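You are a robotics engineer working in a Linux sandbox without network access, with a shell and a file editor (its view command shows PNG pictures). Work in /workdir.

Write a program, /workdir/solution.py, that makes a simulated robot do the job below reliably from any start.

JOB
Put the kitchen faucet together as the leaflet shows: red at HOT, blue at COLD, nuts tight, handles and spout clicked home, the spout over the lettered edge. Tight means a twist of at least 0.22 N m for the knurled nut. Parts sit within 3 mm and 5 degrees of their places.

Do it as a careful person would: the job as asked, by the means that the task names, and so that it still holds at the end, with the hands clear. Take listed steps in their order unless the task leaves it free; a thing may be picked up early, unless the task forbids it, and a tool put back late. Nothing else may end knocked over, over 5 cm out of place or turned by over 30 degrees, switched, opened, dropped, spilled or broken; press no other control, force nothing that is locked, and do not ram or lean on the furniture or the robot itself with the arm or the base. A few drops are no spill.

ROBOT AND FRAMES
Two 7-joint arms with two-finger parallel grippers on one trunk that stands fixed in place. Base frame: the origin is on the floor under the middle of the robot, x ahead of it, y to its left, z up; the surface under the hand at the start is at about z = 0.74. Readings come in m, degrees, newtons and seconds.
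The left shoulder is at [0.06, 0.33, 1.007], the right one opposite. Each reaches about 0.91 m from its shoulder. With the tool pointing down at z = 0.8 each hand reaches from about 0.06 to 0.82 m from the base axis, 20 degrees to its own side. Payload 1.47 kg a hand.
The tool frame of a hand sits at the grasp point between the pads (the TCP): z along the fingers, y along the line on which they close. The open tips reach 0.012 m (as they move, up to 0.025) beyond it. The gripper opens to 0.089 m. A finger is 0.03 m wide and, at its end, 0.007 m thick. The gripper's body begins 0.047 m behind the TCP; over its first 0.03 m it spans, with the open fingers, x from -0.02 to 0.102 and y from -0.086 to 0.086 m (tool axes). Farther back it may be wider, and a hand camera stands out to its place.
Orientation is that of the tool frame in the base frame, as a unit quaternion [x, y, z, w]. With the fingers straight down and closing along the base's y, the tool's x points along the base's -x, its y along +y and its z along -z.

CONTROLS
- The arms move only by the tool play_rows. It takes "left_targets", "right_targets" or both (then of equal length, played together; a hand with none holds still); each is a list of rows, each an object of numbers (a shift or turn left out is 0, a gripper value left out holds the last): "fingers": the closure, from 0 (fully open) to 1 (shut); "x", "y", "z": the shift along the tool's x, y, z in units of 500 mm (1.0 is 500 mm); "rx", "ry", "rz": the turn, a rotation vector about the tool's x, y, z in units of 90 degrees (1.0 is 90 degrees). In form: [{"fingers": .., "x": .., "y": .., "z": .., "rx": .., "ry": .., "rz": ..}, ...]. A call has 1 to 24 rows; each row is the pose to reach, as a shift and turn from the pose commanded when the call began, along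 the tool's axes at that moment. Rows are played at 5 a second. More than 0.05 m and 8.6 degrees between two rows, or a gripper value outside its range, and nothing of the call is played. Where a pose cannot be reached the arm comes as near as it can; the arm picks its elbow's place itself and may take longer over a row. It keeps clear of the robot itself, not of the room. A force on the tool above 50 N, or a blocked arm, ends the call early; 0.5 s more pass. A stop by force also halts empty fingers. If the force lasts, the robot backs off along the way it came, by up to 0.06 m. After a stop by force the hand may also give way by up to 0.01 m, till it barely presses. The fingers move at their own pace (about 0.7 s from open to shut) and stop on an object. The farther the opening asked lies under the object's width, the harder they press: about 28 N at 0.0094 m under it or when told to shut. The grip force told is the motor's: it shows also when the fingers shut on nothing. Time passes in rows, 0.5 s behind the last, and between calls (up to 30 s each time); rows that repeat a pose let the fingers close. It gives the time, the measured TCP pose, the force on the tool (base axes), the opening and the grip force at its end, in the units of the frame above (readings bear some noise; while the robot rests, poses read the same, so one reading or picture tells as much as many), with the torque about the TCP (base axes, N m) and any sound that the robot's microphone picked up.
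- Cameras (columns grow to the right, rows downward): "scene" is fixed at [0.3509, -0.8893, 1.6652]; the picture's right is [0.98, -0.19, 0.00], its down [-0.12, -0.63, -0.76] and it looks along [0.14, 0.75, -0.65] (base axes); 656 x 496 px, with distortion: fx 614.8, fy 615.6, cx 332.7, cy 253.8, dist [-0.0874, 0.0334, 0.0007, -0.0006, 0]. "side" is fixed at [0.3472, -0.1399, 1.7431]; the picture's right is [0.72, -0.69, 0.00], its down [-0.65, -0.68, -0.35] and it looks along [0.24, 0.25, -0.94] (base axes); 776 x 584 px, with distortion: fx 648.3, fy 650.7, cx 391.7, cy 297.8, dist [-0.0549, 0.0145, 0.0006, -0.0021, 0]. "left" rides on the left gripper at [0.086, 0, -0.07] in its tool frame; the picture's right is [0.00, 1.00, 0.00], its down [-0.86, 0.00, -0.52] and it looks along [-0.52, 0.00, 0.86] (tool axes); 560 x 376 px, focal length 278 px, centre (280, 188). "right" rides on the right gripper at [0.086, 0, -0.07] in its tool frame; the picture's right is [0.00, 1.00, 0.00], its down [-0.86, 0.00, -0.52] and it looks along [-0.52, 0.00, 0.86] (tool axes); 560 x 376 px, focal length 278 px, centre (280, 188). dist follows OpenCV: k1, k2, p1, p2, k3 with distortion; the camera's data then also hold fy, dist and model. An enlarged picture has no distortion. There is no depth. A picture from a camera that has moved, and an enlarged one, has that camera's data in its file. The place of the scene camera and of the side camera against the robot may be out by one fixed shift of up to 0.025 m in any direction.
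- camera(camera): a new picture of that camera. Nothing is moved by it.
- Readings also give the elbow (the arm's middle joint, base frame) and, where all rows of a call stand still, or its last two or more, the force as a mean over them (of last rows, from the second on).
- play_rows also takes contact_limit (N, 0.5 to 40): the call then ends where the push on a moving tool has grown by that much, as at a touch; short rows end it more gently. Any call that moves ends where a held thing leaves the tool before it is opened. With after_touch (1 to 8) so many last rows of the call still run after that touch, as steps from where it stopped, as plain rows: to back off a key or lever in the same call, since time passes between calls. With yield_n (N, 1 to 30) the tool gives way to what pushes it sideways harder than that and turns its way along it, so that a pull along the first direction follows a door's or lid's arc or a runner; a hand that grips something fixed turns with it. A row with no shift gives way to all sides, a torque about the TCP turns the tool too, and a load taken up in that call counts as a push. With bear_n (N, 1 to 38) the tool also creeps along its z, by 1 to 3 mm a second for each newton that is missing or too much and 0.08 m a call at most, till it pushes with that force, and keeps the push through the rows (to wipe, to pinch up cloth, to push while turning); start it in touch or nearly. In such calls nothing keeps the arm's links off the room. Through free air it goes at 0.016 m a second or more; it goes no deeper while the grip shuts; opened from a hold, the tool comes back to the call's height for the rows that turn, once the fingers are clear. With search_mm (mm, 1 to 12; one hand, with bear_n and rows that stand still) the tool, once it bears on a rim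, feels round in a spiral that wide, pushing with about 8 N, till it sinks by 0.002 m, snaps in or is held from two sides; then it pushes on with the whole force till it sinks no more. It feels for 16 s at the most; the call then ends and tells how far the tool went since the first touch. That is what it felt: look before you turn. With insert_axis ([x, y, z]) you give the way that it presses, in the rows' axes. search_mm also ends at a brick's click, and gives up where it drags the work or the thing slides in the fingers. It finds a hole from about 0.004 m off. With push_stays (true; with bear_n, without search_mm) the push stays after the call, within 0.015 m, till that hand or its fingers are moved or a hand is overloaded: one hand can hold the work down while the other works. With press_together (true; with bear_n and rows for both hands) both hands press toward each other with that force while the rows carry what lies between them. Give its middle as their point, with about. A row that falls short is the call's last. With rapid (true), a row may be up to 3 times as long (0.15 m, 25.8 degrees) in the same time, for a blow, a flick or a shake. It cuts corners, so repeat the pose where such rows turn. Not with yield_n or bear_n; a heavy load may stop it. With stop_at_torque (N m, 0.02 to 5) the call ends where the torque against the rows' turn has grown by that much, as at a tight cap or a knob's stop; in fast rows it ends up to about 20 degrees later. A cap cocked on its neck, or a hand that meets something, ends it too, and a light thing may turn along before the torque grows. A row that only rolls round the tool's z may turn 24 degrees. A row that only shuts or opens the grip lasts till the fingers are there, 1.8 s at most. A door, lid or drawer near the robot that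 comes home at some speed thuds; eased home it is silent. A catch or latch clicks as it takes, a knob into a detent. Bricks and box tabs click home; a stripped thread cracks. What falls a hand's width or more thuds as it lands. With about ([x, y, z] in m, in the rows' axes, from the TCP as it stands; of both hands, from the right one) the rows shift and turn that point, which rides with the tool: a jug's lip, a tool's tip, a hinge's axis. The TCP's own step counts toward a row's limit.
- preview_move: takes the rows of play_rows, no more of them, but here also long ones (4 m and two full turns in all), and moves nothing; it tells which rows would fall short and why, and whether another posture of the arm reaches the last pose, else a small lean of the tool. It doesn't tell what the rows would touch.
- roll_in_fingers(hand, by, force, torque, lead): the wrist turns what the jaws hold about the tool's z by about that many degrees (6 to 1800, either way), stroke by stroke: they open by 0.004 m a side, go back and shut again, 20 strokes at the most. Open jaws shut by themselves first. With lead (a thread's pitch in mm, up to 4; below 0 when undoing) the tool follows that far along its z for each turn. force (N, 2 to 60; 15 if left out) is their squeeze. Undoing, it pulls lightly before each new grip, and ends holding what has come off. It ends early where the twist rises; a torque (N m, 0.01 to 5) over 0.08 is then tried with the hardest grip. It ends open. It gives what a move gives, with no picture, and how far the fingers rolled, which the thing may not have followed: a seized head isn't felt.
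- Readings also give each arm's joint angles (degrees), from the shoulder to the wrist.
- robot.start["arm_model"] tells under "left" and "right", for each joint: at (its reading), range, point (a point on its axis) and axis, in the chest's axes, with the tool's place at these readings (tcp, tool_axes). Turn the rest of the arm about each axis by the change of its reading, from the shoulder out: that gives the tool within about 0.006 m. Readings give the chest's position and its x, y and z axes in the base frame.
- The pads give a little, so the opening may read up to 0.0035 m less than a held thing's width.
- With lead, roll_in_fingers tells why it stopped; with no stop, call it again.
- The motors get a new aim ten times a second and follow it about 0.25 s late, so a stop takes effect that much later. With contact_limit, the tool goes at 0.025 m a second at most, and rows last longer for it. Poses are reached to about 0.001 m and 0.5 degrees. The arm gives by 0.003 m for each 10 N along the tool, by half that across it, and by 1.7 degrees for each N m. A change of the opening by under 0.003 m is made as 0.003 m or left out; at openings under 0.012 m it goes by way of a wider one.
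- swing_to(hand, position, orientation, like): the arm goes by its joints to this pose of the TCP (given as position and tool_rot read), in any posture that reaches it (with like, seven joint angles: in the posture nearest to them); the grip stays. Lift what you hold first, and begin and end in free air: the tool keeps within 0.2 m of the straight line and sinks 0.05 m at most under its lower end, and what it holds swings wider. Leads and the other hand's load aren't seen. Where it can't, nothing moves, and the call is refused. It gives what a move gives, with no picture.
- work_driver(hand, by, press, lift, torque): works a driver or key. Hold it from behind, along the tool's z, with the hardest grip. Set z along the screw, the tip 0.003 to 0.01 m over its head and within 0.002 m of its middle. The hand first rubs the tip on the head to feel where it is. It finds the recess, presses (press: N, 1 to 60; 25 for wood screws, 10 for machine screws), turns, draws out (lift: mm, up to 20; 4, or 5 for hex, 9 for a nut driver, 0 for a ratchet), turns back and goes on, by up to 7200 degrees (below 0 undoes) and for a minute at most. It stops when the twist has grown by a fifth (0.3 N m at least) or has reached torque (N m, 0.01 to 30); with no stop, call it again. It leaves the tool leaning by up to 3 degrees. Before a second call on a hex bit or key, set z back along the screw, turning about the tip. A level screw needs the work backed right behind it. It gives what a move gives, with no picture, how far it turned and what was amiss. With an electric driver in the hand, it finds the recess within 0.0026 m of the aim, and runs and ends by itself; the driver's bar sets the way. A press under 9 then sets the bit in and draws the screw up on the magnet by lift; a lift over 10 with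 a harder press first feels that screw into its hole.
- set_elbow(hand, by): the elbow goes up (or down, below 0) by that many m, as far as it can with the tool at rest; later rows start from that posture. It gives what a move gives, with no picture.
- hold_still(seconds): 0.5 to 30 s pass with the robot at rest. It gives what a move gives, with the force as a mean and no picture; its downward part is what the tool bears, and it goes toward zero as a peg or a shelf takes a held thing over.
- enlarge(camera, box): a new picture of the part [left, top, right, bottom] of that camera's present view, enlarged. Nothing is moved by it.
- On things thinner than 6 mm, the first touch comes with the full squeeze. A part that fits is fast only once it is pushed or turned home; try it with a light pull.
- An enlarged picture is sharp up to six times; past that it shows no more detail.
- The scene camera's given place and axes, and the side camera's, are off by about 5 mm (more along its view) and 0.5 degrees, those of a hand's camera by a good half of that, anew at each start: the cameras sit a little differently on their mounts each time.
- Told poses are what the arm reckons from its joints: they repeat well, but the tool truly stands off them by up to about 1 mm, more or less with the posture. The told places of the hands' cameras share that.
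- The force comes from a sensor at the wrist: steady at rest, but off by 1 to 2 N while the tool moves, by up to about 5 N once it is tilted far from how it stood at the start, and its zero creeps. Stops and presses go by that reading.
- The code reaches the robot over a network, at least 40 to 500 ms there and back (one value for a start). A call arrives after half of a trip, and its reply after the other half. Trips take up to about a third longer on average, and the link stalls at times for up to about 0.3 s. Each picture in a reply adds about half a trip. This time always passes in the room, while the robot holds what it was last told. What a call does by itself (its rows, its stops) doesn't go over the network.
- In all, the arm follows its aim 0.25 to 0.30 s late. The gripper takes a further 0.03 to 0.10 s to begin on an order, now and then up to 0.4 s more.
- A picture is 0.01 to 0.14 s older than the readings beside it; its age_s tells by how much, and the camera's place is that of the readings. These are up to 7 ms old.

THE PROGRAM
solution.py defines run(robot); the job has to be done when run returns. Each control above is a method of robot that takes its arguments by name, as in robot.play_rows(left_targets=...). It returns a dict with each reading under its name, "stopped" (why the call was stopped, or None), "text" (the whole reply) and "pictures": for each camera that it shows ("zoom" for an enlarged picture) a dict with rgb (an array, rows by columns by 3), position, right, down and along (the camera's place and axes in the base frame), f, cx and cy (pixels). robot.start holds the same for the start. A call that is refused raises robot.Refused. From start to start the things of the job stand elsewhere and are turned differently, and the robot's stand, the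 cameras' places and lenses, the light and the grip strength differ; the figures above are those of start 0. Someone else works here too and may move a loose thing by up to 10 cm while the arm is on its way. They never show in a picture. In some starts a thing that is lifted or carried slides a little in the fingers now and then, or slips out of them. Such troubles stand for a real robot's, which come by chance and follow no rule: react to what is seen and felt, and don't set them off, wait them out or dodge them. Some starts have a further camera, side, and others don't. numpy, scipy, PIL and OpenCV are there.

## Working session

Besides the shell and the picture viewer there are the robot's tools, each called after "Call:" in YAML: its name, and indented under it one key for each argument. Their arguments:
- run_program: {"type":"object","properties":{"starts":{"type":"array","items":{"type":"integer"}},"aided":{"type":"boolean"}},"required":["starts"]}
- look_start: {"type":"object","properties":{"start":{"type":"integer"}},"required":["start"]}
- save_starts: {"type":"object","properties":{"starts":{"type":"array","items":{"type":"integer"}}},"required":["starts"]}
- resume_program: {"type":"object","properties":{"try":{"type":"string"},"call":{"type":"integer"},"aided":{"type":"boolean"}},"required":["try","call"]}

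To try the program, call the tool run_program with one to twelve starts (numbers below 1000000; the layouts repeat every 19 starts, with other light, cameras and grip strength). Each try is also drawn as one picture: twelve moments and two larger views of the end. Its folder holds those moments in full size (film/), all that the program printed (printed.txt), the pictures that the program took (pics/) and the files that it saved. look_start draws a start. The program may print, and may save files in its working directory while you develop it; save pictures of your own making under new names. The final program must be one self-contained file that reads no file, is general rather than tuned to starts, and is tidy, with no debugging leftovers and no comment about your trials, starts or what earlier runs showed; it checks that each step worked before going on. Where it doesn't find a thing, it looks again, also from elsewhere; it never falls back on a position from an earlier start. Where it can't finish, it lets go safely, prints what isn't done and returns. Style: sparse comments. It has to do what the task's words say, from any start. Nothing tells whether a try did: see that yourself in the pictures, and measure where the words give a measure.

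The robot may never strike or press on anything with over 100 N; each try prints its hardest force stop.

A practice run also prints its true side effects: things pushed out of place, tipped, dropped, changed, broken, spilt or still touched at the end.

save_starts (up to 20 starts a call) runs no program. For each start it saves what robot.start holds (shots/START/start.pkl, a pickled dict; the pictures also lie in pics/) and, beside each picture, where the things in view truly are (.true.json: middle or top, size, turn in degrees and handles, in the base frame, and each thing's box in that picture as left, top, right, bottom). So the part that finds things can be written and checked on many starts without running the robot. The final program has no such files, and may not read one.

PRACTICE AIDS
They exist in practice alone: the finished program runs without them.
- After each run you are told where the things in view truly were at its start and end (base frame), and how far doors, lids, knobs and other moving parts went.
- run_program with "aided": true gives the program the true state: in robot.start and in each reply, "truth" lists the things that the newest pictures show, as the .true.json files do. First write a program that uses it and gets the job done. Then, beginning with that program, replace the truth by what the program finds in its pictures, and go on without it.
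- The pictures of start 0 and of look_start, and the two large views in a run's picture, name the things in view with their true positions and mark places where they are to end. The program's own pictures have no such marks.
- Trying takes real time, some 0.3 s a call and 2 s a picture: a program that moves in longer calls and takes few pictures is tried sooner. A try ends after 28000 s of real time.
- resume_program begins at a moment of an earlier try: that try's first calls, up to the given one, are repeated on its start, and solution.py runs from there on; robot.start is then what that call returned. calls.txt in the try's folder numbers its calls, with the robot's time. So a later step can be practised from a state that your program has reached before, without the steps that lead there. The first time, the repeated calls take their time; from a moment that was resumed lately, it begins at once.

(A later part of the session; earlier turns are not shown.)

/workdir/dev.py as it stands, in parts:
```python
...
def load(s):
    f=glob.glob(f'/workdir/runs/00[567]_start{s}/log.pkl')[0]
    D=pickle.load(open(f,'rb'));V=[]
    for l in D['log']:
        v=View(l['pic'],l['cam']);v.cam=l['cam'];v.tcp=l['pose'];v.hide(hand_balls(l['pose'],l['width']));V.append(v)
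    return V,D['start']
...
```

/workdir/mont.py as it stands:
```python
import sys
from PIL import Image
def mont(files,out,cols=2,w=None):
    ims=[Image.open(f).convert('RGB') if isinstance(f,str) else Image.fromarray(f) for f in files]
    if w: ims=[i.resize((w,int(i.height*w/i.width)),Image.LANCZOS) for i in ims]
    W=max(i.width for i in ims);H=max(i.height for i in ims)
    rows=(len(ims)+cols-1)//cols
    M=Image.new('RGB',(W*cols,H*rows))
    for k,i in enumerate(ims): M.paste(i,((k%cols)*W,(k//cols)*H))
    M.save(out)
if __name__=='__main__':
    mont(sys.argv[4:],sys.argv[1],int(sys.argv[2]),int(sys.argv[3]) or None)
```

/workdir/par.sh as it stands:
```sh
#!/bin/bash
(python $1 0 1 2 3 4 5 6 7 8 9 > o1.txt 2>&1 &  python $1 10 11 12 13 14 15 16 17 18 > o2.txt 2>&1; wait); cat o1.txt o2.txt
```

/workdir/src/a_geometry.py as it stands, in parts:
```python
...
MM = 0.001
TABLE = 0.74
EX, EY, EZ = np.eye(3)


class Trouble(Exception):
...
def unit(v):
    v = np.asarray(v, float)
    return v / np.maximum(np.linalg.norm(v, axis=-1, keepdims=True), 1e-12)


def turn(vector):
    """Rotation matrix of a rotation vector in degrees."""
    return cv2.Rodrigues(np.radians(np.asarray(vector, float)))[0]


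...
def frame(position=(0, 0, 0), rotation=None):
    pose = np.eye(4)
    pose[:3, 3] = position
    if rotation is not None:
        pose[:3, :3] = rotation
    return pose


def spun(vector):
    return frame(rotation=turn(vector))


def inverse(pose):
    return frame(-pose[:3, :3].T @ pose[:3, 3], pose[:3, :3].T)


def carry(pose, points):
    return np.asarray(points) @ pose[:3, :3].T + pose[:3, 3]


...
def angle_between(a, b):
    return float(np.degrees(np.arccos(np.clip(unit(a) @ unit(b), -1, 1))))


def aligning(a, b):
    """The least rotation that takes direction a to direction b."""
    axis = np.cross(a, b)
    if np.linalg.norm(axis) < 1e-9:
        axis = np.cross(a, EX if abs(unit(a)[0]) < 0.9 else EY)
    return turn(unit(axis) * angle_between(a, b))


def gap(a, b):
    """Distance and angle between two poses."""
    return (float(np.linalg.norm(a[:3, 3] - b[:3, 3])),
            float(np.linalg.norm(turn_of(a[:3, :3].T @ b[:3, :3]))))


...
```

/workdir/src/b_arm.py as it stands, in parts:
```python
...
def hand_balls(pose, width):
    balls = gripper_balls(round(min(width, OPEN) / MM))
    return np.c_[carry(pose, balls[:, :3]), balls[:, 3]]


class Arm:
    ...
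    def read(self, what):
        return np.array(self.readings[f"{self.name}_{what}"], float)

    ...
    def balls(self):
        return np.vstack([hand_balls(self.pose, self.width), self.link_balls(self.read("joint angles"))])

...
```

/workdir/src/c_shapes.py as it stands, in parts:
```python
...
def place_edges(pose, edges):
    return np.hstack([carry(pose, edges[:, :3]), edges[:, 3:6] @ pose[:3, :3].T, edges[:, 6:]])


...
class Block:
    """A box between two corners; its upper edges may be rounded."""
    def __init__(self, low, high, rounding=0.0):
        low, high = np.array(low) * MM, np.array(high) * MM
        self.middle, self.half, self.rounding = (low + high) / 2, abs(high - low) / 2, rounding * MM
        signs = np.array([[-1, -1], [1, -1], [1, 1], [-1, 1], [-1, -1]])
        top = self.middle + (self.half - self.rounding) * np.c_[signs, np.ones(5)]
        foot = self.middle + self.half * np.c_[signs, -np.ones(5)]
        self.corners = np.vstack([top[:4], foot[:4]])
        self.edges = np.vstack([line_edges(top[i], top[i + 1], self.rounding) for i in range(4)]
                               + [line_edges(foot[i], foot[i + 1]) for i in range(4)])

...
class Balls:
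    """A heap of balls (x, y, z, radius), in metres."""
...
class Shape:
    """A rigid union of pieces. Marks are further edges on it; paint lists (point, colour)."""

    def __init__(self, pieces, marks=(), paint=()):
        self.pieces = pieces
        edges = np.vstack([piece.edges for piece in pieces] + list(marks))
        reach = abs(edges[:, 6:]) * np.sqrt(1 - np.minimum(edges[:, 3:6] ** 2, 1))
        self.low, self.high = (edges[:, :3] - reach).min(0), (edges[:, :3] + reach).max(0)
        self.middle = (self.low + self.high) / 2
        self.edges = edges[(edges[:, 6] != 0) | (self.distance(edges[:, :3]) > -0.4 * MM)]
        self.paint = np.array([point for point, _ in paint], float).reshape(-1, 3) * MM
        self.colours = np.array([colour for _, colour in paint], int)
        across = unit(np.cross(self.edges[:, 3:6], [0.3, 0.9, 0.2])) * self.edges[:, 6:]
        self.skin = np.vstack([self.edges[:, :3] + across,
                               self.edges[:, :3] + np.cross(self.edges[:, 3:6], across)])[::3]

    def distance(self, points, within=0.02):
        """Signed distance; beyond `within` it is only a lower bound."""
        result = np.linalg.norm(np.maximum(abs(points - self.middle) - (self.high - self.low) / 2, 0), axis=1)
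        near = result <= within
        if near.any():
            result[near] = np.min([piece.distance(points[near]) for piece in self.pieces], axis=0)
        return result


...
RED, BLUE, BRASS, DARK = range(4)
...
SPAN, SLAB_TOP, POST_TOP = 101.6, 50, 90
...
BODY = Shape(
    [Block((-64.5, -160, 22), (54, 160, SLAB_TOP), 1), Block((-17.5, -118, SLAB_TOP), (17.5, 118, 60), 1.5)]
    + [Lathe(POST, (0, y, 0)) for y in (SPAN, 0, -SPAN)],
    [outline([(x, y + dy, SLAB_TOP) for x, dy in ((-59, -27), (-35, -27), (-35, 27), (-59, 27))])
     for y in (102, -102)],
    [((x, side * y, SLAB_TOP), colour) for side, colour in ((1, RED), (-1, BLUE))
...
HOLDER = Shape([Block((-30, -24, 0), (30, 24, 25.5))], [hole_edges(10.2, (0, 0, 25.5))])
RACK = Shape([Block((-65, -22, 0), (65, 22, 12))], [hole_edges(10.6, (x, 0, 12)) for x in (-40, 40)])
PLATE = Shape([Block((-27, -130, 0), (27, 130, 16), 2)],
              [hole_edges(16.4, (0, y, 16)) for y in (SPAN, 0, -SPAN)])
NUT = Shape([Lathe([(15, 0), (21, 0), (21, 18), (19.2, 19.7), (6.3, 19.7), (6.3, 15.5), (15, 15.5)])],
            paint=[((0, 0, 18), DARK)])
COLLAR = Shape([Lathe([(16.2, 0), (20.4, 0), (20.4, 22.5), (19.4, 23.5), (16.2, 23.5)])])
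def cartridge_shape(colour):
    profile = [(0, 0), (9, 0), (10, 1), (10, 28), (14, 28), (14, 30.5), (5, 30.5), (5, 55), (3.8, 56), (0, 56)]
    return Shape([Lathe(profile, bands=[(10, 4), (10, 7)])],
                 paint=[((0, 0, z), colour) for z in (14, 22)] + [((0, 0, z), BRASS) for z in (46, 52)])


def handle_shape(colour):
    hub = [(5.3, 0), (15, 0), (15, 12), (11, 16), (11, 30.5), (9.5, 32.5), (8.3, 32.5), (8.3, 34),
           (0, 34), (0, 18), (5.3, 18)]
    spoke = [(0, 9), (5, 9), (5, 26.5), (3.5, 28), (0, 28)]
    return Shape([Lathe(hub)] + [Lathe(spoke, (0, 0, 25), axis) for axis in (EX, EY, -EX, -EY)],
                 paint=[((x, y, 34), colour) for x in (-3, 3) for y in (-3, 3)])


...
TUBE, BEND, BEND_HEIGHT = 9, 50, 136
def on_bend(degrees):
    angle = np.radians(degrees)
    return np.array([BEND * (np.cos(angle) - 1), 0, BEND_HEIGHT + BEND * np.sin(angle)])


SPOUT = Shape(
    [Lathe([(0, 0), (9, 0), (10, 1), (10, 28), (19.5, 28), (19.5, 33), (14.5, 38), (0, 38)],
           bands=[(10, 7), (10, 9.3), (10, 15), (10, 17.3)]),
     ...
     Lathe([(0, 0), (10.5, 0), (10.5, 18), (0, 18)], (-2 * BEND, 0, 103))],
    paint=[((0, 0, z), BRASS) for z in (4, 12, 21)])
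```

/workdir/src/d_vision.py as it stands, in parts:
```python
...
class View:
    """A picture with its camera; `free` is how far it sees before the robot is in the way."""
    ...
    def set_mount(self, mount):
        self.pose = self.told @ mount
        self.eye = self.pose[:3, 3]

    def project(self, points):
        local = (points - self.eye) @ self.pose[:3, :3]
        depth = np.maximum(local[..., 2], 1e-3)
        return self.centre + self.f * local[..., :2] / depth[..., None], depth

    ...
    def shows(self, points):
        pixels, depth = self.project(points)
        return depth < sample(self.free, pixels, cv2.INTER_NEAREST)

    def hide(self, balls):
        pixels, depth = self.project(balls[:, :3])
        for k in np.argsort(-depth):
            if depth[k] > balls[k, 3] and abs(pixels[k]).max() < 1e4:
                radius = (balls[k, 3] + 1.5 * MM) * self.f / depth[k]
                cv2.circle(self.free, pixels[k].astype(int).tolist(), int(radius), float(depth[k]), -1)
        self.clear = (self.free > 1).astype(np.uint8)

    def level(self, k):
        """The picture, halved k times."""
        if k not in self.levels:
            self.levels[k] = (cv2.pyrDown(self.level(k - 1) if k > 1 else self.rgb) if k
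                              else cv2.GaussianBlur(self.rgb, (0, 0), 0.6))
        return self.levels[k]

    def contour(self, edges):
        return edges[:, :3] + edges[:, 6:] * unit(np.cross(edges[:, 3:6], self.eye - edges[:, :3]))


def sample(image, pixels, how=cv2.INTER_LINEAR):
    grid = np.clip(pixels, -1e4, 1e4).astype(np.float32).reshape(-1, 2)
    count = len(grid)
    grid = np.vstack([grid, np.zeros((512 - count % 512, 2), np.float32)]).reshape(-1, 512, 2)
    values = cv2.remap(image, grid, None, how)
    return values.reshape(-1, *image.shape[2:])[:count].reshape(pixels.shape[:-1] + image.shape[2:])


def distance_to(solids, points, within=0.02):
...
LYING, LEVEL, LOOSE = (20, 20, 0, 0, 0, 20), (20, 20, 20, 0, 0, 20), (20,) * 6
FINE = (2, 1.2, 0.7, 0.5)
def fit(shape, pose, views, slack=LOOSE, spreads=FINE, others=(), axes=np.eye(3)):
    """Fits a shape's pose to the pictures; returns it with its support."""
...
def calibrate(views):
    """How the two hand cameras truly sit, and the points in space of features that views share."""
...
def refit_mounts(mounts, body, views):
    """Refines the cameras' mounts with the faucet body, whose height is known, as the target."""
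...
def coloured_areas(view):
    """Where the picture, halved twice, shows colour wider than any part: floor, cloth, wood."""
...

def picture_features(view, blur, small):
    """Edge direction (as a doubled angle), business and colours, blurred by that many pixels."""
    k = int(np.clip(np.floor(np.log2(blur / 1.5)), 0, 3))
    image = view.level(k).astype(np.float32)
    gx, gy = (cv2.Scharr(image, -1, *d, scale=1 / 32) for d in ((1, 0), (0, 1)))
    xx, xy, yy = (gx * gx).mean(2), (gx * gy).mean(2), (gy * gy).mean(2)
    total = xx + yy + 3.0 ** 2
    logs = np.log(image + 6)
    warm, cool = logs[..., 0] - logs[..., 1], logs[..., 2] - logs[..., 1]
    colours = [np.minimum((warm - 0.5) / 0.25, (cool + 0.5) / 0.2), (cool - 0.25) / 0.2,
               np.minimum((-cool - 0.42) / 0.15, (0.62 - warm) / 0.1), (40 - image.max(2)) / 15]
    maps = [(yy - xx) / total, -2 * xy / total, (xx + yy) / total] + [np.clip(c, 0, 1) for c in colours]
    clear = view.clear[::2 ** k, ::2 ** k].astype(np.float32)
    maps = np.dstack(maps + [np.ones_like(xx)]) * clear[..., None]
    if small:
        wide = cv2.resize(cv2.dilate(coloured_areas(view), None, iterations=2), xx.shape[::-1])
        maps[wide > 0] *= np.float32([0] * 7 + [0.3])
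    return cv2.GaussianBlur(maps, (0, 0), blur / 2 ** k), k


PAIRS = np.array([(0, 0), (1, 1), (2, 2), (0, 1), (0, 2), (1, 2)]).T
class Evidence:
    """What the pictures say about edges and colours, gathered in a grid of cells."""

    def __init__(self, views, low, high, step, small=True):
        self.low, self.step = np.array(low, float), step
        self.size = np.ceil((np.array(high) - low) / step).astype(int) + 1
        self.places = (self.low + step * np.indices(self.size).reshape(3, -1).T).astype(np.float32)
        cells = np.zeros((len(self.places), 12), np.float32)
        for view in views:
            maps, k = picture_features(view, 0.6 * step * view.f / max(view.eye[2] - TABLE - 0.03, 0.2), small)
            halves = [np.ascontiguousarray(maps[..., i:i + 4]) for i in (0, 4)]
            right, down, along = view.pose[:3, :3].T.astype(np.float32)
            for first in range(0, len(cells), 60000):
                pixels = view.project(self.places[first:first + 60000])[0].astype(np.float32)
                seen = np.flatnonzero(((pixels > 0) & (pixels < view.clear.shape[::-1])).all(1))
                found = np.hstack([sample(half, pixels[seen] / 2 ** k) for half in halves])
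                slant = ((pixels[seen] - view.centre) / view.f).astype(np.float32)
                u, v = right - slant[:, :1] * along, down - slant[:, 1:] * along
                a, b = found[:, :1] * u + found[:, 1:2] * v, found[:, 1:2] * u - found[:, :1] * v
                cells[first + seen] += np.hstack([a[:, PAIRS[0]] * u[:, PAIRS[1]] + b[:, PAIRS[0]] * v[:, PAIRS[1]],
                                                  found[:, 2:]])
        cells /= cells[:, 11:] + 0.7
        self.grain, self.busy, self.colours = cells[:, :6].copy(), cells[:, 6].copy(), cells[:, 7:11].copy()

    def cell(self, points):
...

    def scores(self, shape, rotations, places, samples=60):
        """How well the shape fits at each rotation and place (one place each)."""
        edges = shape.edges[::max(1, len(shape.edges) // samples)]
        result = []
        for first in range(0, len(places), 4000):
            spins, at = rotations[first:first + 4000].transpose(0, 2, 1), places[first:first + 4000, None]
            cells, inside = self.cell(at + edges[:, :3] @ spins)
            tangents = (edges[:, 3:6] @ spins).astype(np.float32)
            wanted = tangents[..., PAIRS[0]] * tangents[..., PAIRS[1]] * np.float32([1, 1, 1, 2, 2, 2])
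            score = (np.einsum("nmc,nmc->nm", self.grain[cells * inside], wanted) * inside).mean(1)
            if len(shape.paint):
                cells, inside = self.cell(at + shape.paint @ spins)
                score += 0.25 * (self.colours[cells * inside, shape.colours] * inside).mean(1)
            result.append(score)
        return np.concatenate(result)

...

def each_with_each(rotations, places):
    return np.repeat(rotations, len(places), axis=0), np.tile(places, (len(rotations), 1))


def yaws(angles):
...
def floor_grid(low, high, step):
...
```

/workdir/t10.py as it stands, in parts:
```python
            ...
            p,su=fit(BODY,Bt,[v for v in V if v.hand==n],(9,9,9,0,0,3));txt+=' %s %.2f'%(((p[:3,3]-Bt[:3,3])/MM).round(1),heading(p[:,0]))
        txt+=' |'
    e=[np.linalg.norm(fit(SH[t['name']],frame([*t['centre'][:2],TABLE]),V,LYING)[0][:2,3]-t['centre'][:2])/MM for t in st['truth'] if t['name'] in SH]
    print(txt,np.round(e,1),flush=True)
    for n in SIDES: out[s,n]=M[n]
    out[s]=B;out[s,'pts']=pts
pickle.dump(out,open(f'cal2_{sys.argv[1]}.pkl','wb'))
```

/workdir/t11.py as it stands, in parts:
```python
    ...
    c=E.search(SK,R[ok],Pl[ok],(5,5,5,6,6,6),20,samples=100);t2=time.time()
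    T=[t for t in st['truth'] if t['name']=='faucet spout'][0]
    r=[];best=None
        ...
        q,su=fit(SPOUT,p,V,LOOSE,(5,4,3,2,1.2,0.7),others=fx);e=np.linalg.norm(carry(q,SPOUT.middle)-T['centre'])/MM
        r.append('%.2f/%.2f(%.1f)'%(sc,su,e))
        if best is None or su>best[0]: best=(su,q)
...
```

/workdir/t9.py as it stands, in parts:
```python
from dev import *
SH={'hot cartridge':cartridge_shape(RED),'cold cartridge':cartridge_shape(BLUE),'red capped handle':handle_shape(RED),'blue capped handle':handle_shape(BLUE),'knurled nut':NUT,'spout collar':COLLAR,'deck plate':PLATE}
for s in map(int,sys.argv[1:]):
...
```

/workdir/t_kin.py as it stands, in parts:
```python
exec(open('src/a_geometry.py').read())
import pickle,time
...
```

```bash
cd /workdir; python - <<'E'
s=open('src/c_shapes.py').read()
s=s.replace('''    """A rigid union of pieces. Marks are further edges on it; paint lists (point, colour)."""

    def __init__(self, pieces, marks=(), paint=()):''','''    """A rigid union of pieces. Marks are further edges on it, paint lists (point, colour), and
    the sketch is the few edges that a coarse search goes by."""

    def __init__(self, pieces, marks=(), paint=(), sketch=None):''')
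s=s.replace('''        self.paint = np.array([point for point''','''        self.sketch = self.edges[::max(1, len(self.edges) // 80)] if sketch is None else sketch
        self.paint = np.array([point for point''')
s=s.replace('''SPOUT = Shape(
''','''SPINE = np.array([*((0, 0, z) for z in (45, 70, 95, 120)), *map(on_bend, range(0, 181, 10)),
                  (-2 * BEND, 0, 125), (-2 * BEND, 0, 112)]) * MM
SPOUT = Shape(
''')
s=s.replace('''    paint=[((0, 0, z), BRASS) for z in (4, 12, 21)])''','''    paint=[((0, 0, z), BRASS) for z in (4, 12, 21)],
    sketch=np.c_[(SPINE[1:] + SPINE[:-1]) / 2, unit(np.diff(SPINE, axis=0))])''')
open('src/c_shapes.py','w').write(s)
s=open('src/d_vision.py').read()
a=s.index('def picture_features');b=s.index('PAIRS = ')
s=s[:a]+'''def colour_shares(rgb):
    logs = np.log(rgb + 6.0)
    warm, cool = logs[..., 0] - logs[..., 1], logs[..., 2] - logs[..., 1]
    return np.clip(np.stack([np.minimum((warm - 0.5) / 0.25, (cool + 0.5) / 0.2), (cool - 0.25) / 0.2,
                             np.minimum((-cool - 0.42) / 0.15, (0.62 - warm) / 0.1),
                             (40 - rgb.max(-1)) / 15], axis=-1), 0, 1)


def tint(shape, pose, views):
    """How much of each colour the pictures show at a shape's red or blue paint."""
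    points = carry(pose, shape.paint[shape.colours <= BLUE])
    seen = [sample(view.level(0), view.project(points)[0])[view.shows(points)] for view in views]
    return colour_shares(np.vstack(seen).astype(float)).sum(0) / (sum(map(len, seen)) + 1e-9)


def picture_features(view, blur, small):
    """Edge direction (as a doubled angle), business and colours, blurred by that many pixels."""
    k = int(np.clip(np.floor(np.log2(blur / 1.5)), 0, 3))
    image = view.level(k).astype(np.float32)
    gx, gy = (cv2.Scharr(image, -1, *d, scale=1 / 32) for d in ((1, 0), (0, 1)))
    xx, xy, yy = (gx * gx).mean(2), (gx * gy).mean(2), (gy * gy).mean(2)
    edges = np.dstack([yy - xx, -2 * xy, xx + yy]) / (xx + yy + 3.0 ** 2)[..., None]
    maps = np.dstack([edges, colour_shares(image), np.ones_like(xx)]) * view.clear[::2 ** k, ::2 ** k, None]
    if small:
        wide = cv2.resize(cv2.dilate(coloured_areas(view), None, iterations=2), xx.shape[::-1])
        maps[wide > 0] *= np.float32([0] * 7 + [0.3])
    return cv2.GaussianBlur(maps, (0, 0), blur / 2 ** k), k


'''+s[b:]
s=s.replace("cells /= cells[:, 11:] + 0.7","cells /= cells[:, 11:] + 0.25 * len(views)")
a=s.index('    def scores(self');b=s.index('def each_with_each')
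s=s[:a]+'''    def scores(self, shape, rotations, places):
        """How well the shape fits at each rotation and place (one place each)."""
        result = [np.zeros(0)]
        for first in range(0, len(places), 4000):
            spins, at = rotations[first:first + 4000].transpose(0, 2, 1), places[first:first + 4000, None]
            cells, inside = self.cell(at + shape.sketch[:, :3] @ spins)
            tangents = (shape.sketch[:, 3:6] @ spins).astype(np.float32)
            wanted = tangents[..., PAIRS[0]] * tangents[..., PAIRS[1]] * np.float32([1, 1, 1, 2, 2, 2])
            score = (np.einsum("nmc,nmc->nm", self.grain[cells * inside], wanted) * inside).mean(1)
            if len(shape.paint):
                cells, inside = self.cell(at + shape.paint @ spins)
                score += 0.25 * (self.colours[cells * inside, shape.colours] * inside).mean(1)
            result.append(score)
        return np.concatenate(result)

    def search(self, shape, rotations, places, slack, count):
        """The best distinct poses near the given ones."""
        scores = self.scores(shape, rotations, places)
        order = np.argsort(-scores)[:20000]
        scores, rotations, places = scores[order], rotations[order], places[order]
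        middles, found = places + rotations @ shape.middle, []
        while len(found) < 3 * count and scores.max(initial=-1) > -1:
            best = scores.argmax()
            rotation, middle = rotations[best], middles[best]
            alike = rotations[:, :, 2] @ rotation[:, 2] > 0.8
            scores[alike & (np.linalg.norm(middles - middle, axis=1) < 0.015)] = -1
            for share in (1, 0.7, 0.5, 0.3, 0.2):
                change = RANDOM.normal(size=(250, 6)) * slack * share * (np.arange(250) > 0)[:, None]
                spins = Rotation.from_rotvec(change[:, 3:], degrees=True).as_matrix() @ rotation
                tried = self.scores(shape, spins, middle + change[:, :3] * MM - spins @ shape.middle)
                rotation, middle = spins[tried.argmax()], middle + change[tried.argmax(), :3] * MM
            found.append((tried.max(), frame(middle - rotation @ shape.middle, rotation)))
        poses = []
        for _, pose in sorted(found, key=lambda entry: -entry[0]):
            if all(gap(pose, other)[0] > 0.008 or angle_between(pose[:3, 2], other[:3, 2]) > 10 for other in poses):
                poses.append(pose)
        return poses[:count]

    def strands(self, count):
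        """The cells that most look like a piece of tube, with its direction."""
        tensors = np.zeros((len(self.grain), 3, 3))
        tensors[:, PAIRS[1], PAIRS[0]] = self.grain
        strengths, directions = np.linalg.eigh(tensors)
        best = np.argsort(-strengths[:, 2])[:count]
        return self.places[best], directions[best, :, 2]


'''+s[b:]
open('src/d_vision.py','w').write(s)
s=open('src/a_geometry.py').read()
s=s.replace("EX, EY, EZ = np.eye(3)\n","EX, EY, EZ = np.eye(3)\nRANDOM = np.random.default_rng(0)\n")
open('src/a_geometry.py','w').write(s)
E
cat > src/e_parts.py <<'E'
# ---------------------------------------------------------------- parts

ROUND = range(0, 360, 15)


class Part:
    """A loose part and where it is, if that is known.

    Its seat is given in the body's frame; it comes straight down on it from `lift` above, turned
    by one of `turns`. A grip is the two ends of a line of contact, the width there, the turns
    of the jaws about that line and a cost. Leans are the ways it may lie when it has fallen.
    """

    def __init__(self, name, shape, seat, lift, turns, grips, leans=(), colour=None):
        self.name, self.shape, self.turns, self.grips, self.colour = name, shape, turns, grips, colour
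        self.seat, self.lift = frame(np.array(seat) * MM), lift * MM
        self.leans = [np.eye(3), *leans]
        self.pose, self.done = None, False
        self.failed = []

    @property
    def middle(self):
        return carry(self.pose, self.shape.middle)

    def nearest_turn(self, goal, pose):
        """The goal, turned about its axis as the part's symmetry allows, to lie nearest the pose."""
        if self.turns is ROUND:
            return frame(goal[:3, 3], aligning(pose[:3, 2], goal[:3, 2]) @ pose[:3, :3])
        return min((goal @ spun(EZ * angle) for angle in self.turns), key=lambda each: gap(each, pose)[1])


def make_parts():
    """The parts in the order in which they go on."""
    sides = (("hot", SPAN, RED), ("cold", -SPAN, BLUE))
    flipped, sideways = turn(EX * 180), turn(EX * 90)
    plate_grips = [((0, y - 20, 8), (0, y + 20, 8), 54, (0, 180), abs(y) / 40) for y in range(-50, 51, 25)]
    stem_grips = [((0, 0, 33), (0, 0, 55), 10, ROUND, 0), ((0, 0, 8), (0, 0, 27), 20, ROUND, 3)]
    cross_grips = [((0, 0, 21), (0, 0, 29), 43.5, range(45, 360, 90), 0),
                   ((0, 0, 21), (0, 0, 29), 56, range(0, 360, 90), 2)]
    tube_grips = [((0, 0, z - 14), (0, 0, z + 14), 18, ROUND, abs(z - 110) / 50) for z in (58, 75, 92, 107, 122)]
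    tube_grips += [(on_bend(a - 14), on_bend(a + 14), 19, ROUND, 0.6 + a / 120) for a in range(15, 170, 25)]
    handle_leans = [turn(EX * a) @ turn(EZ * b) for a in (74, 168) for b in range(45, 360, 90)]
    return [
        Part("deck plate", PLATE, (0, 0, SLAB_TOP), 52, (0, 180), plate_grips, [flipped, turn(EY * 90)]),
        *(Part(f"{side} cartridge", cartridge_shape(colour), (0, y, 62), 38, ROUND, stem_grips,
               [turn(EX * 81.6)], colour) for side, y, colour in sides),
        *(Part(f"{side} nut", NUT, (0, y, 77), 49, ROUND, [((0, 0, 2), (0, 0, 18), 42, ROUND, 0)],
               [flipped, sideways]) for side, y, _ in sides),
        *(Part(f"{side} handle", handle_shape(colour), (0, y, 100), 27, range(0, 360, 90), cross_grips,
               handle_leans, colour) for side, y, colour in sides),
        Part("collar", COLLAR, (0, 0, 66), 34, ROUND, [((0, 0, 3), (0, 0, 22), 40.8, ROUND, 0)], [sideways]),
        Part("spout", SPOUT, (0, 0, 62), 38, (0,), tube_grips)]


# ---------------------------------------------------------------- finding

SURE = 0.11


def resting(shape, rotation, place):
    """The pose with that rotation whose lowest point lies at the height of the place."""
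    middle = rotation @ shape.middle
    return frame(place - [middle[0], middle[1], (shape.skin @ rotation[2]).min()], rotation)


def find_body(views, low, high):
    evidence = Evidence(views, low, high, 0.008, small=False)
    proposals = each_with_each(yaws(range(0, 360, 6)), floor_grid(low, high, 0.012))
    return evidence.search(BODY, *proposals, (6, 6, 0, 0, 0, 3), 1)[0]


def find_leaflet(points, solids):
    """The leaning plane on which most of the unexplained features lie, as a solid."""
    points = points[(points[:, 2] > TABLE + 0.01) & (distance_to(solids, points) > 0.01)]
    best = points[:0]
    for _ in range(300 if len(points) > 40 else 0):
        a, b, c = RANDOM.choice(points, 3, replace=False)
        normal = unit(np.cross(b - a, c - a))
        close = points[abs((points - a) @ normal) < 2 * MM]
        if 0 < abs(normal[2]) < 0.9 and len(close) > len(best):
            best = close
    if len(best) < 40:
        return []
    centre = best.mean(0)
    normal = np.linalg.svd(best - centre, full_matrices=False)[2][2]
    normal *= np.sign(normal[2])
    across = unit(np.cross(EZ, normal))
    up = np.cross(normal, across)
    pose = frame(centre - up * (centre[2] - TABLE) / up[2], np.stack([across, up, normal], axis=1))
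    left, right = np.percentile((best - centre) @ across, [0.5, 99.5]) / MM
    return [(Shape([Block((left - 35, 0, -150), (right + 35, 330, 2))]), pose)]


def find_cloth(views, low, high):
    """Wide things of a colour that is not wood's, as balls on the table."""
    cells = floor_grid(low, high, 0.015) + 0.02 * EZ
    seen, coloured = np.zeros((2, len(cells)))
    for view in views:
        image = view.level(2)
        mask = coloured_areas(view) * (image[..., 2] > image[..., 0])
        seen += view.shows(cells)
        coloured += view.shows(cells) * sample(mask, view.project(cells)[0] / 4, cv2.INTER_NEAREST)
    cells = cells[(seen > 0) & (coloured > 0.75 * seen)]
    return Balls(np.c_[cells, np.full(len(cells), 0.018)])


def propose_spout(evidence):
    places, directions = evidence.strands(15000)
    places, directions = np.vstack([places, places]), np.vstack([directions, -directions])
    across = unit(np.cross(directions, EZ + 0.01 * EX))
    bases = np.stack([directions, across, np.cross(directions, across)], axis=2)
    rotations = np.concatenate([bases @ turn(EX * angle) for angle in ROUND])
    places = np.tile(places, (len(ROUND), 1)) - rotations @ on_bend(90) * MM
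    lowest = (places[:, 2:] + rotations[:, 2] @ np.vstack([0.01 * EZ, SPINE[::4]]).T).min(1) - TABLE
    likely = (lowest > -0.015) & (lowest < 0.08)
    return evidence.search(SPOUT, rotations[likely], places[likely], (5, 5, 5, 6, 6, 6), 10)


def propose(part, evidence, fallen):
    """Poses worth a closer fit: upright on the table, or any that a fall may have left."""
    shape, long = part.shape, part.shape is PLATE
    spins = yaws(range(0, 180, 4) if long else (0,) if part.turns is ROUND else (0, 30, 60))
    floor = floor_grid(evidence.low, evidence.places[-1], 0.006 if long else 0.003)
    floor = floor[evidence.busy[evidence.cell(floor + shape.middle)[0]] > (0.01 if long else 0.03)]
    poses = evidence.search(shape, *each_with_each(spins, floor), (2, 4 if long else 2, 0, 0, 0, 2 if long else 10), 5)
    if fallen:
        count = 400000
        rests = np.array([resting(shape, lean, np.zeros(3)) for lean in part.leans])
        rests = rests[RANDOM.integers(len(rests), size=count)]
        raised = RANDOM.random((count, 1)) < 0.5
        angles = np.c_[RANDOM.normal(size=(count, 2)) * 10 * raised, RANDOM.uniform(0, 360, count)]
        spins = Rotation.from_euler("xyz", angles, degrees=True).as_matrix()
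        places = RANDOM.choice(floor, count) + raised * RANDOM.uniform(0, 0.1, (count, 1)) * EZ
        places += np.einsum("nij,nj->ni", spins, rests[:, :3, 3])
        poses += evidence.search(shape, spins @ rests[:, :3, :3], places, (2, 2, 2, 6, 6, 6), 10)
    return poses


def polish(shape, pose, views, others):
    """A free fit from several starts, as a tube's edges repeat."""
    best = fit(shape, pose, views, others=others)
    for step in (*np.eye(3), *-np.eye(3)):
        start = best[0] @ frame(step * 8 * MM)
        best = max(best, fit(shape, start, views, spreads=(4, 3, *FINE), others=others), key=lambda each: each[1])
    return best


def find_parts(parts, views, low, high, solids, fallen=False):
    """Gives each of the parts the pose that the pictures support best, if there is one."""
    found = []
    small = [part for part in parts if part.shape is not SPOUT]
    if small:
        evidence = Evidence(views, low, (*high[:2], TABLE + (0.14 if fallen else 0.06)), 0.003)
    for part in parts:
        if part in small:
            fits = [fit(part.shape, pose, views, LYING if pose[2, 2] > 0.99999 else LOOSE, others=solids)
                    for pose in propose(part, evidence, fallen)]
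        else:
            poses = propose_spout(Evidence(views, low, (*high[:2], TABLE + 0.22), 0.007))
            fits = [fit(SPOUT, pose, views, spreads=(5, 4, 3, *FINE), others=solids) for pose in poses]
            fits = [polish(SPOUT, pose, views, solids) for pose, _ in sorted(fits, key=lambda each: -each[1])[:2]]
        found += [(support, part, pose) for pose, support in fits if support > SURE and has_colour(part, pose, views)]
    solids = list(solids)
    for support, part, pose in sorted(found, key=lambda entry: -entry[0]):
        sunk = distance_to(solids, carry(pose, part.shape.skin)) < -1.5 * MM
        taken = any(np.linalg.norm(carry(pose, part.shape.middle) - carry(at, shape.middle)) < 0.015
                    for shape, at in solids if shape is not SPOUT and part in small)
        if part.pose is None and sunk.mean() < 0.1 and not taken:
            part.pose, part.support = pose, support
            solids.append((part.shape, pose))


def has_colour(part, pose, views):
    if part.colour is None or pose[2, 2] < 0.5 and part.turns is not ROUND:
        return True
    shares = tint(part.shape, pose, views)
    return shares[part.colour] > max(0.15, 2 * shares[1 - part.colour])


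E
cat >> dev.py <<'E'
def load2(s):
    fs=glob.glob(f'/workdir/runs/023_start{s}/log.pkl')
    if not fs: return load(s)
    D=pickle.load(open(fs[0],'rb'));V=[]
    for l in D['log']:
        v=View(l['pic'],l['cam']);v.cam=l['cam'];v.tcp=l['pose'];v.hide(hand_balls(l['pose'],0));V.append(v)
    return V,D['start']
E
cat > t14.py <<'E'
from dev import *
for s in map(int,sys.argv[1:]):
    V,st=load2(s);t0=time.time()
    M,pts=calibrate(V)
    for v in V: v.set_mount(M[v.hand])
    lo,hi=np.array([0.35,-0.45,TABLE]),np.array([0.95,0.45,TABLE+0.1])
    B,su=fit(BODY,find_body(V,lo,hi),V,LYING,(5,4,3,2,1.2))
    M=refit_mounts(M,B,V)
    for v in V: v.set_mount(M[v.hand])
    B,su=fit(BODY,B,V,LYING);t1=time.time()
    fx=[(BODY,B),(HOLDER,B@frame([0.05,-0.225,0])),(RACK,B@frame([0,0.225,0]))]
    fx+=find_leaflet(pts,fx)
    lo,hi=np.array([0.35,B[1,3]-0.42,TABLE]),np.array([B[0,3]+0.25,B[1,3]+0.42,TABLE])
    cloth=find_cloth(V,lo-0.1,hi+0.1)
    P=make_parts();find_parts(P,V,lo,hi,fx)
    txt=f'{s} {len(V)} {su:.2f} {len(fx)} {len(cloth.balls)} y{cloth.balls[:,1].max()-B[1,3]:.3f} |'
    for p in P:
        if p.pose is None: txt+=' MISS '+p.name;continue
        key={'hot handle':'red cap','cold handle':'blue cap','hot nut':'nut','cold nut':'nut','spout':'faucet spout'}.get(p.name,p.name)
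        e=min([np.linalg.norm(p.middle-t['centre']) for t in st['truth'] if key in t['name']]+[9])/MM
        txt+=' %.2f(%.1f)'%(p.support,e)
    print(txt.replace('0.','.'),'t %.0f %.0f'%(t1-t0,time.time()-t1),flush=True)
    pickle.dump(dict(B=B,M=M,leaf=(fx[3][0].low,fx[3][0].high,fx[3][1]),cloth=cloth.balls,poses=[p.pose for p in P]),open(f'v/world{s}.pkl','wb'))
E
./par.sh t14.py
```

```text
0 8 .32 4 148 y.500 | .35(1.2) .43(.6) .45(.8) .32(.9) .26(1.1) .21(1.1) .22(1.3) .35(1.0) .28(1.0) t 6 27
1 8 .33 4 129 y.470 | .39(.8) .42(.4) .42(1.1) .32(.9) .30(.5) .23(.7) .23(.8) .36(.7) .24(1.0) t 6 25
2 8 .35 4 164 y.500 | .45(1.7) .35(1.4) .39(1.6) .33(2.3) .29(1.7) .25(1.4) .22(1.6) .39(1.6) .29(1.6) t 6 24
3 12 .32 4 126 y.500 | .42(.9) .42(1.0) .41(.9) .29(1.2) .29(1.1) .23(.1) .23(.8) .36(.3) .27(1.5) t 7 25
4 8 .36 4 18 y.485 | .34(.4) .43(1.0) .42(.6) .35(.6) .33(.5) .21(1.0) .13(.9) .40(.9) .29(1.3) t 6 26
5 8 .35 4 90 y.455 | .40(.7) .34(1.1) .40(.6) .31(.7) .35(1.0) .18(.5) .18(.9) .40(.7) .23(1.1) t 5 25
6 8 .33 4 155 y.500 | .40(.5) .40(.4) .33(.2) .33(1.0) .30(1.1) .21(.6) .21(1.2) .32(1.2) .34(1.9) t 6 23
7 12 .31 4 80 y.380 | .36(.1) .37(.2) .45(.4) .32(.3) .31(.3) .21(.4) .24(.4) .35(1.0) .32(1.4) t 7 25
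8 8 .34 4 138 y.500 | .38(.6) .37(.3) .43(.6) .27(.3) .33(.8) .21(.6) .18(.6) .35(.3) .23(5.3) t 6 25
9 12 .32 4 189 y.500 | .39(.3) .45(.7) .45(1.5) .32(.4) .34(.9) .21(.6) .25(.1) .40(.6) .29(1.3) t 7 30
10 8 .35 4 218 y.485 | .37(1.3) .38(1.6) .45(.9) .33(1.7) .35(1.0) .19(1.9) .19(1.5) .41(1.4) .21(1.6) t 6 28
11 8 .32 4 125 y.500 | .37(.6) .43(1.1) .41(.7) .26(1.2) .27(.4) .18(.4) .20(.6) .35(.5) .23(1.5) t 6 25
12 12 .31 4 244 y.500 | .45(.6) .42(.2) .48(1.2) .32(1.1) .28(.8) .22(.6) .22(.5) .35(.6) MISS spout t 8 26
13 12 .32 4 225 y.515 | .36(1.9) .39(2.1) .41(1.4) .26(1.9) .29(1.7) .25(1.2) .23(1.1) .36(1.6) MISS spout t 7 25
14 12 .33 4 190 y.500 | .42(1.0) .41(1.6) .42(.9) .30(.3) .29(1.2) .22(.5) .25(.4) .33(.5) .28(.9) t 7 25
15 8 .34 4 136 y.485 | .37(.7) .41(1.3) .46(.5) .32(.9) .30(.4) .23(.6) .21(.6) .36(.5) .25(1.2) t 5 27
16 8 .34 4 164 y.485 | .33(.3) .38(2.0) .42(1.1) .29(2.0) .30(1.4) .19(.6) .22(1.1) .37(1.6) .20(.8) t 5 24
17 8 .36 4 13 y.455 | .40(1.0) .37(.3) .43(1.1) .30(.7) .28(.2) .20(1.5) .18(1.0) .38(.7) .22(1.4) t 5 25
18 8 .34 4 128 y.470 | .36(.6) .35(1.0) .39(1.7) .29(1.1) .27(1.6) .17(.4) .19(.2) .37(.9) .25(1.6) t 6 25
```

```bash
cd /workdir; cat >> dev.py <<'E'
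def world(s):
    V,st=load2(s);W=pickle.load(open(f'/workdir/v/world{s}.pkl','rb'));B=W['B']
    for v in V: v.set_mount(W['M'][v.hand])
    l=W['leaf']
    fx=[(BODY,B),(HOLDER,B@frame([0.05,-0.225,0])),(RACK,B@frame([0,0.225,0])),(Shape([Block(l[0]/MM,l[1]/MM)]),l[2])]
    return V,st,W,fx
E
cat > t15.py <<'E'
from dev import *
for s in map(int,sys.argv[1:]):
    V,st,W,fx=world(s);B=W['B']
    T=np.array([t for t in st['truth'] if t['name']=='faucet spout'][0]['centre'])
    lo,hi=np.array([0.35,B[1,3]-0.42,TABLE]),np.array([B[0,3]+0.25,B[1,3]+0.42,TABLE+0.22])
    E=Evidence(V,lo,hi,0.007)
    R=Rotation.random(50000,1).as_matrix();c=E.search(SPOUT,R,T-R@SPOUT.middle,(2,2,2,4,4,4),3)
    txt=f'{s} true:'
    def d(p):
        q,su=fit(SPOUT,p,V,spreads=(5,4,3,*FINE),others=fx)
        return ' %.2f/%.2f(%.0f>%.0f)'%(E.scores(SPOUT,p[None,:3,:3],p[None,:3,3])[0],su,np.linalg.norm(carry(p,SPOUT.middle)-T)/MM,np.linalg.norm(carry(q,SPOUT.middle)-T)/MM)
    txt+=''.join(map(d,c[:2]))+' found:'+''.join(map(d,propose_spout(E)[:4]))
    E.grain[distance_to(fx,E.places)<0.003]=0
    c=propose_spout(E)
    txt+=' masked:'+''.join(map(d,c[:5]))
    print(txt,carry(inverse(B),carry(c[0],SPOUT.middle)).round(2))
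E
(python t15.py 3 7 9 >o1.txt & python t15.py 12 13 14 > o2.txt; wait); cat o1.txt o2.txt
```

```text
3 true: 0.33/0.27(4>1) 0.26/0.27(4>1) found: 0.33/0.09(376>386) 0.33/0.27(7>1) 0.33/0.00(187>183) 0.33/0.03(193>174) masked: 0.32/0.03(148>152) 0.31/0.01(142>149) 0.31/0.27(5>1) 0.31/0.01(187>196) 0.30/0.01(162>167) [ 0.02 -0.37  0.03]
7 true: 0.43/0.31(5>1) 0.33/0.32(6>1) found: 0.43/0.32(7>1) 0.42/0.32(6>1) 0.36/0.03(369>362) 0.36/0.01(212>208) masked: 0.42/0.32(7>1) 0.38/0.32(19>1) 0.36/0.02(213>214) 0.34/0.06(247>255) 0.34/0.06(24>21) [-0.03 -0.17  0.05]
9 true: 0.36/0.28(4>1) 0.27/0.02(4>7) found: 0.36/0.03(275>288) 0.35/0.28(2>1) 0.35/0.07(184>191) 0.35/0.05(274>286) masked: 0.35/0.29(2>1) 0.32/0.06(12>4) 0.31/0.19(16>1) 0.30/0.03(52>53) 0.30/0.02(58>57) [ 0.05 -0.13  0.05]
12 true: 0.41/0.30(5>0) 0.36/0.29(9>0) found: 0.35/0.02(340>347) 0.35/0.02(338>350) 0.34/0.02(339>342) 0.33/0.02(237>206) masked: 0.33/0.03(329>345) 0.31/0.03(213>212) 0.31/0.02(229>225) 0.31/0.02(193>190) 0.30/0.02(189>189) [0.15 0.16 0.05]
13 true: 0.28/0.32(5>2) 0.20/0.32(6>2) found: 0.35/0.00(187>197) 0.35/0.04(184>189) 0.34/0.02(212>210) 0.33/0.06(302>318) masked: 0.30/0.06(301>321) 0.29/0.02(209>211) 0.29/0.02(211>211) 0.28/0.03(216>219) 0.28/0.03(205>197) [0.14 0.12 0.05]
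14 true: 0.33/0.28(5>1) 0.24/0.28(8>1) found: 0.35/0.05(300>314) 0.35/0.06(300>314) 0.34/0.04(117>130) 0.34/0.04(303>314) masked: 0.34/0.28(5>1) 0.32/0.04(298>314) 0.32/0.01(116>132) 0.32/0.28(7>1) 0.31/0.04(115>123) [ 0.12 -0.18  0.02]
```

```bash
cd /workdir; cat > t16.py <<'E'
from dev import *
from scipy.ndimage import grey_opening
for s in map(int,sys.argv[1:]):
    V,st,W,fx=world(s);B=W['B'];P=make_parts()
    so=fx+[(p.shape,q) for p,q in zip(P[:-1],W['poses'])]
    T=np.array([t for t in st['truth'] if t['name']=='faucet spout'][0]['centre'])
    lo,hi=np.array([0.35,B[1,3]-0.42,TABLE]),np.array([B[0,3]+0.25,B[1,3]+0.42,TABLE+0.22])
    E=Evidence(V,lo,hi,0.007)
    inside=distance_to(so,E.places)<0.003
    br=E.colours[:,BRASS].reshape(E.size);br=(br-grey_opening(br,(5,5,1))).ravel()*~inside
    E.grain[inside]=0;E.colours[:,BRASS]=br
    A=[];w=br.copy()
    for k in range(8):
        i=w.argmax();A.append((E.places[i],w[i]));w[np.linalg.norm(E.places-E.places[i],axis=1)<0.025]=0
    Rs=Rotation.random(20000,1).as_matrix();txt=f'{s}'
    for a,v in A:
        p=E.search(SPOUT,Rs,a-Rs@[0,0,0.014],(4,4,4,4,4,4),1)[0]
        e=np.linalg.norm(carry(p,SPOUT.middle)-T)/MM
        txt+=' %.2f/%.2f'%(v,E.scores(SPOUT,p[None,:3,:3],p[None,:3,3])[0])+('(%.0f)'%e if e<25 else '')
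    print(txt.replace('0.','.'),flush=True)
E
./par.sh t16.py
```

```text
0 .39/.46(3) .33/.19 .32/.32 .32/.20 .32/.19 .30/.19 .30/.20 .29/.15
1 .37/.46(9) .33/.47(11) .32/.19 .30/.20 .30/.19 .30/.20 .30/.18 .30/.30
2 .34/.45(6) .32/.17 .32/.20 .31/.25 .29/.20 .28/.25 .27/.24 .27/.27
3 .25/.27 .25/.28 .23/.22 .22/.14 .22/.24 .22/.16 .21/.31 .21/.17
4 .33/.19 .33/.52(8) .32/.23 .30/.18 .29/.17 .27/.22 .27/.19 .27/.19
5 .45/.57(3) .32/.24 .32/.17 .30/.18 .29/.24 .29/.15 .28/.16 .27/.16
6 .33/.18 .32/.28 .32/.27 .31/.42(4) .30/.25 .28/.27 .28/.22 .27/.23
7 .35/.42(6) .21/.26 .21/.24 .21/.28 .21/.22 .21/.18 .20/.18 .19/.20
8 .37/.52(7) .35/.22 .33/.26 .33/.18 .32/.26 .32/.27 .31/.23 .31/.19
9 .34/.26 .27/.36 .25/.28 .25/.27 .25/.23 .25/.25 .24/.28 .23/.15
10 .42/.26 .40/.20 .37/.54(4) .34/.25 .34/.29 .32/.21 .31/.27 .30/.26
11 .36/.50(11) .33/.25 .33/.19 .32/.27 .31/.21 .30/.22 .29/.23 .28/.26
12 .32/.39(6) .30/.34 .25/.28 .25/.31 .24/.20 .23/.27 .23/.22 .23/.18
13 .32/.27 .25/.26 .25/.28 .25/.27(11) .24/.22 .17/.13 .17/.16 .17/.24
14 .30/.23 .25/.18 .23/.15 .23/.25 .23/.27 .23/.25 .23/.14 .22/.15
15 .44/.55(3) .33/.17 .32/.21 .32/.29 .30/.19 .29/.19 .29/.44(24) .29/.26
16 .36/.51(6) .34/.27 .31/.20 .30/.21 .30/.19 .30/.18 .29/.19 .28/.20
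17 .50/.60(6) .32/.31 .31/.20 .31/.24 .29/.18 .26/.28 .25/.22 .25/.27
18 .38/.28 .35/.24 .32/.22 .32/.18 .30/.20 .29/.18 .28/.20 .28/.20
```

```bash
cd /workdir; python - <<'E'
s=open('src/d_vision.py').read()
s=s.replace("def picture_features(view, blur, small):","def picture_features(view, blur, known):")
s=s.replace('''    if small:
        wide = cv2.resize(cv2.dilate(coloured_areas(view), None, iterations=2), xx.shape[::-1])
        maps[wide > 0] *= np.float32([0] * 7 + [0.3])
''','''    if known:
        wide = cv2.resize(cv2.dilate(coloured_areas(view), None, iterations=2), xx.shape[::-1])
        maps[wide > 0] *= np.float32([0] * 7 + [0.3])
        explained = np.zeros(xx.shape, np.uint8)
        for shape, pose in known:
            for piece in shape.pieces if shape is not SPOUT else ():
                pixels, depth = view.project(view.contour(place_edges(pose, piece.edges)))
                if (depth > 0.05).any():
                    cv2.fillConvexPoly(explained, cv2.convexHull((pixels[depth > 0.05] / 2 ** k).astype(np.int32)), 1)
        maps[cv2.dilate(explained, None) > 0] *= np.float32([KE] * 3 + [KC] * 4 + [KW])
''')
s=s.replace("step, small=True):","step, known=()):").replace("0.2), small)","0.2), known)")
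s=s.replace("PAIRS = ","KE,KC,KW=0.4,0.1,0.4\nPAIRS = ")
open('src/d_vision.py','w').write(s)
s=open('t16.py').read()
s=s.replace("0.007)","0.007,so)").replace("br=(br-grey_opening(br,(5,5,1))).ravel()*~inside","br=br.ravel()*~inside").replace("range(8)","range(4)")
s=s.replace("    print(txt","""    txt+=' |'
    for p in propose_spout(E)[:5]:
        e=np.linalg.norm(carry(p,SPOUT.middle)-T)/MM
        txt+=' %.2f'%(E.scores(SPOUT,p[None,:3,:3],p[None,:3,3])[0])+('(%.0f)'%e if e<25 else '')
    print(txt""")
open('t16.py','w').write(s)
E
./par.sh t16.py
```

```text
0 .46/.44(4) .29/.17 .28/.16 .27/.16 | .43(3) .40(6) .36(15) .34(25) .33(23)
1 .43/.48(6) .33/.48(17) .29/.44(9) .28/.17 | .48(14) .47(7) .47(18) .44(13) .43(13)
2 .36/.48(4) .29/.19 .27/.18 .26/.48(6) | .48(7) .43(6) .43(14) .41(23) .41(24)
3 .22/.12 .21/.27(8) .21/.13 .21/.11 | .32 .31 .31 .30 .30
4 .37/.48(2) .27/.48(2) .27/.19 .27/.16 | .48(3) .42(17) .39(23) .39 .38
5 .48/.59(5) .30/.59(3) .29/.15 .27/.16 | .59(7) .55(17) .55(12) .50(24) .47(24)
6 .34/.44(7) .34/.27 .28/.26 .28/.21 | .44(6) .43(2) .43(11) .42(9) .41(14)
7 .35/.38(6) .20/.14 .19/.15 .19/.38(6) | .37(5) .36 .35 .34 .33
8 .40/.54(5) .35/.23 .32/.27 .31/.23 | .54(5) .53(6) .52(3) .48(12) .45(17)
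9 .23/.14 .23/.17 .21/.15 .19/.15 | .29 .29 .28 .28 .28
10 .42/.26 .40/.52(6) .34/.26 .34/.27 | .52(6) .49(11) .47(10) .43(15) .40(17)
11 .39/.51(6) .30/.52(12) .29/.20 .27/.18 | .52(10) .51(7) .49(5) .42(22) .42(23)
12 .31/.33(6) .19/.15 .18/.12 .16/.11 | .27(23) .24 .23 .23 .22
13 .23/.24(6) .17/.10 .17/.13 .16/.13 | .28 .28 .26 .26 .26
14 .23/.15 .23/.14 .19/.12 .19/.14 | .31(6) .31(5) .30(7) .29 .29
15 .48/.53(3) .28/.54(3) .27/.16 .27/.20 | .54(4) .53(5) .46(10) .45(12) .44(19)
16 .37/.49(6) .31/.19 .30/.21 .28/.20 | .49(2) .48(5) .44(16) .43(13) .43(10)
17 .55/.62(6) .30/.61(3) .29/.61(5) .25/.22 | .62(6) .60(8) .59(7) .51(18) .50(13)
18 .23/.25 .23/.20 .22/.46(7) .22/.22 | .46(7) .45(1) .43(12) .41(21) .40(22)
```

```bash
cd /workdir; cat > t17.py <<'E'
from dev import *
ims=[]
for s in (3,9,13):
    V,st,W,fx=world(s);B=W['B'];P=make_parts()
    so=fx+[(p.shape,q) for p,q in zip(P[:-1],W['poses'])]
    lo,hi=np.array([0.35,B[1,3]-0.42,TABLE]),np.array([B[0,3]+0.25,B[1,3]+0.42,TABLE+0.22])
    E=Evidence(V,lo,hi,0.007,so);E.grain[distance_to(so,E.places)<0.003]=0
    br=E.colours[:,BRASS].reshape(E.size)
    g=E.grain;M=np.zeros((len(g),3,3));M[:,PAIRS[1],PAIRS[0]]=g
    ev=np.linalg.eigvalsh(M)[:,2].reshape(E.size)
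    for a in(br.max(2)*3,ev[:,:,:6].max(2)*2,ev[:,:,6:16].max(2)*2):
        ims.append(cv2.resize(np.dstack([np.clip(a*255,0,255).astype(np.uint8)]*3)[::-1,::-1],None,fx=4,fy=4,interpolation=0))
mont(ims,'v/a.png',3,None)
E
python t17.py
```

```text
(no output)
```

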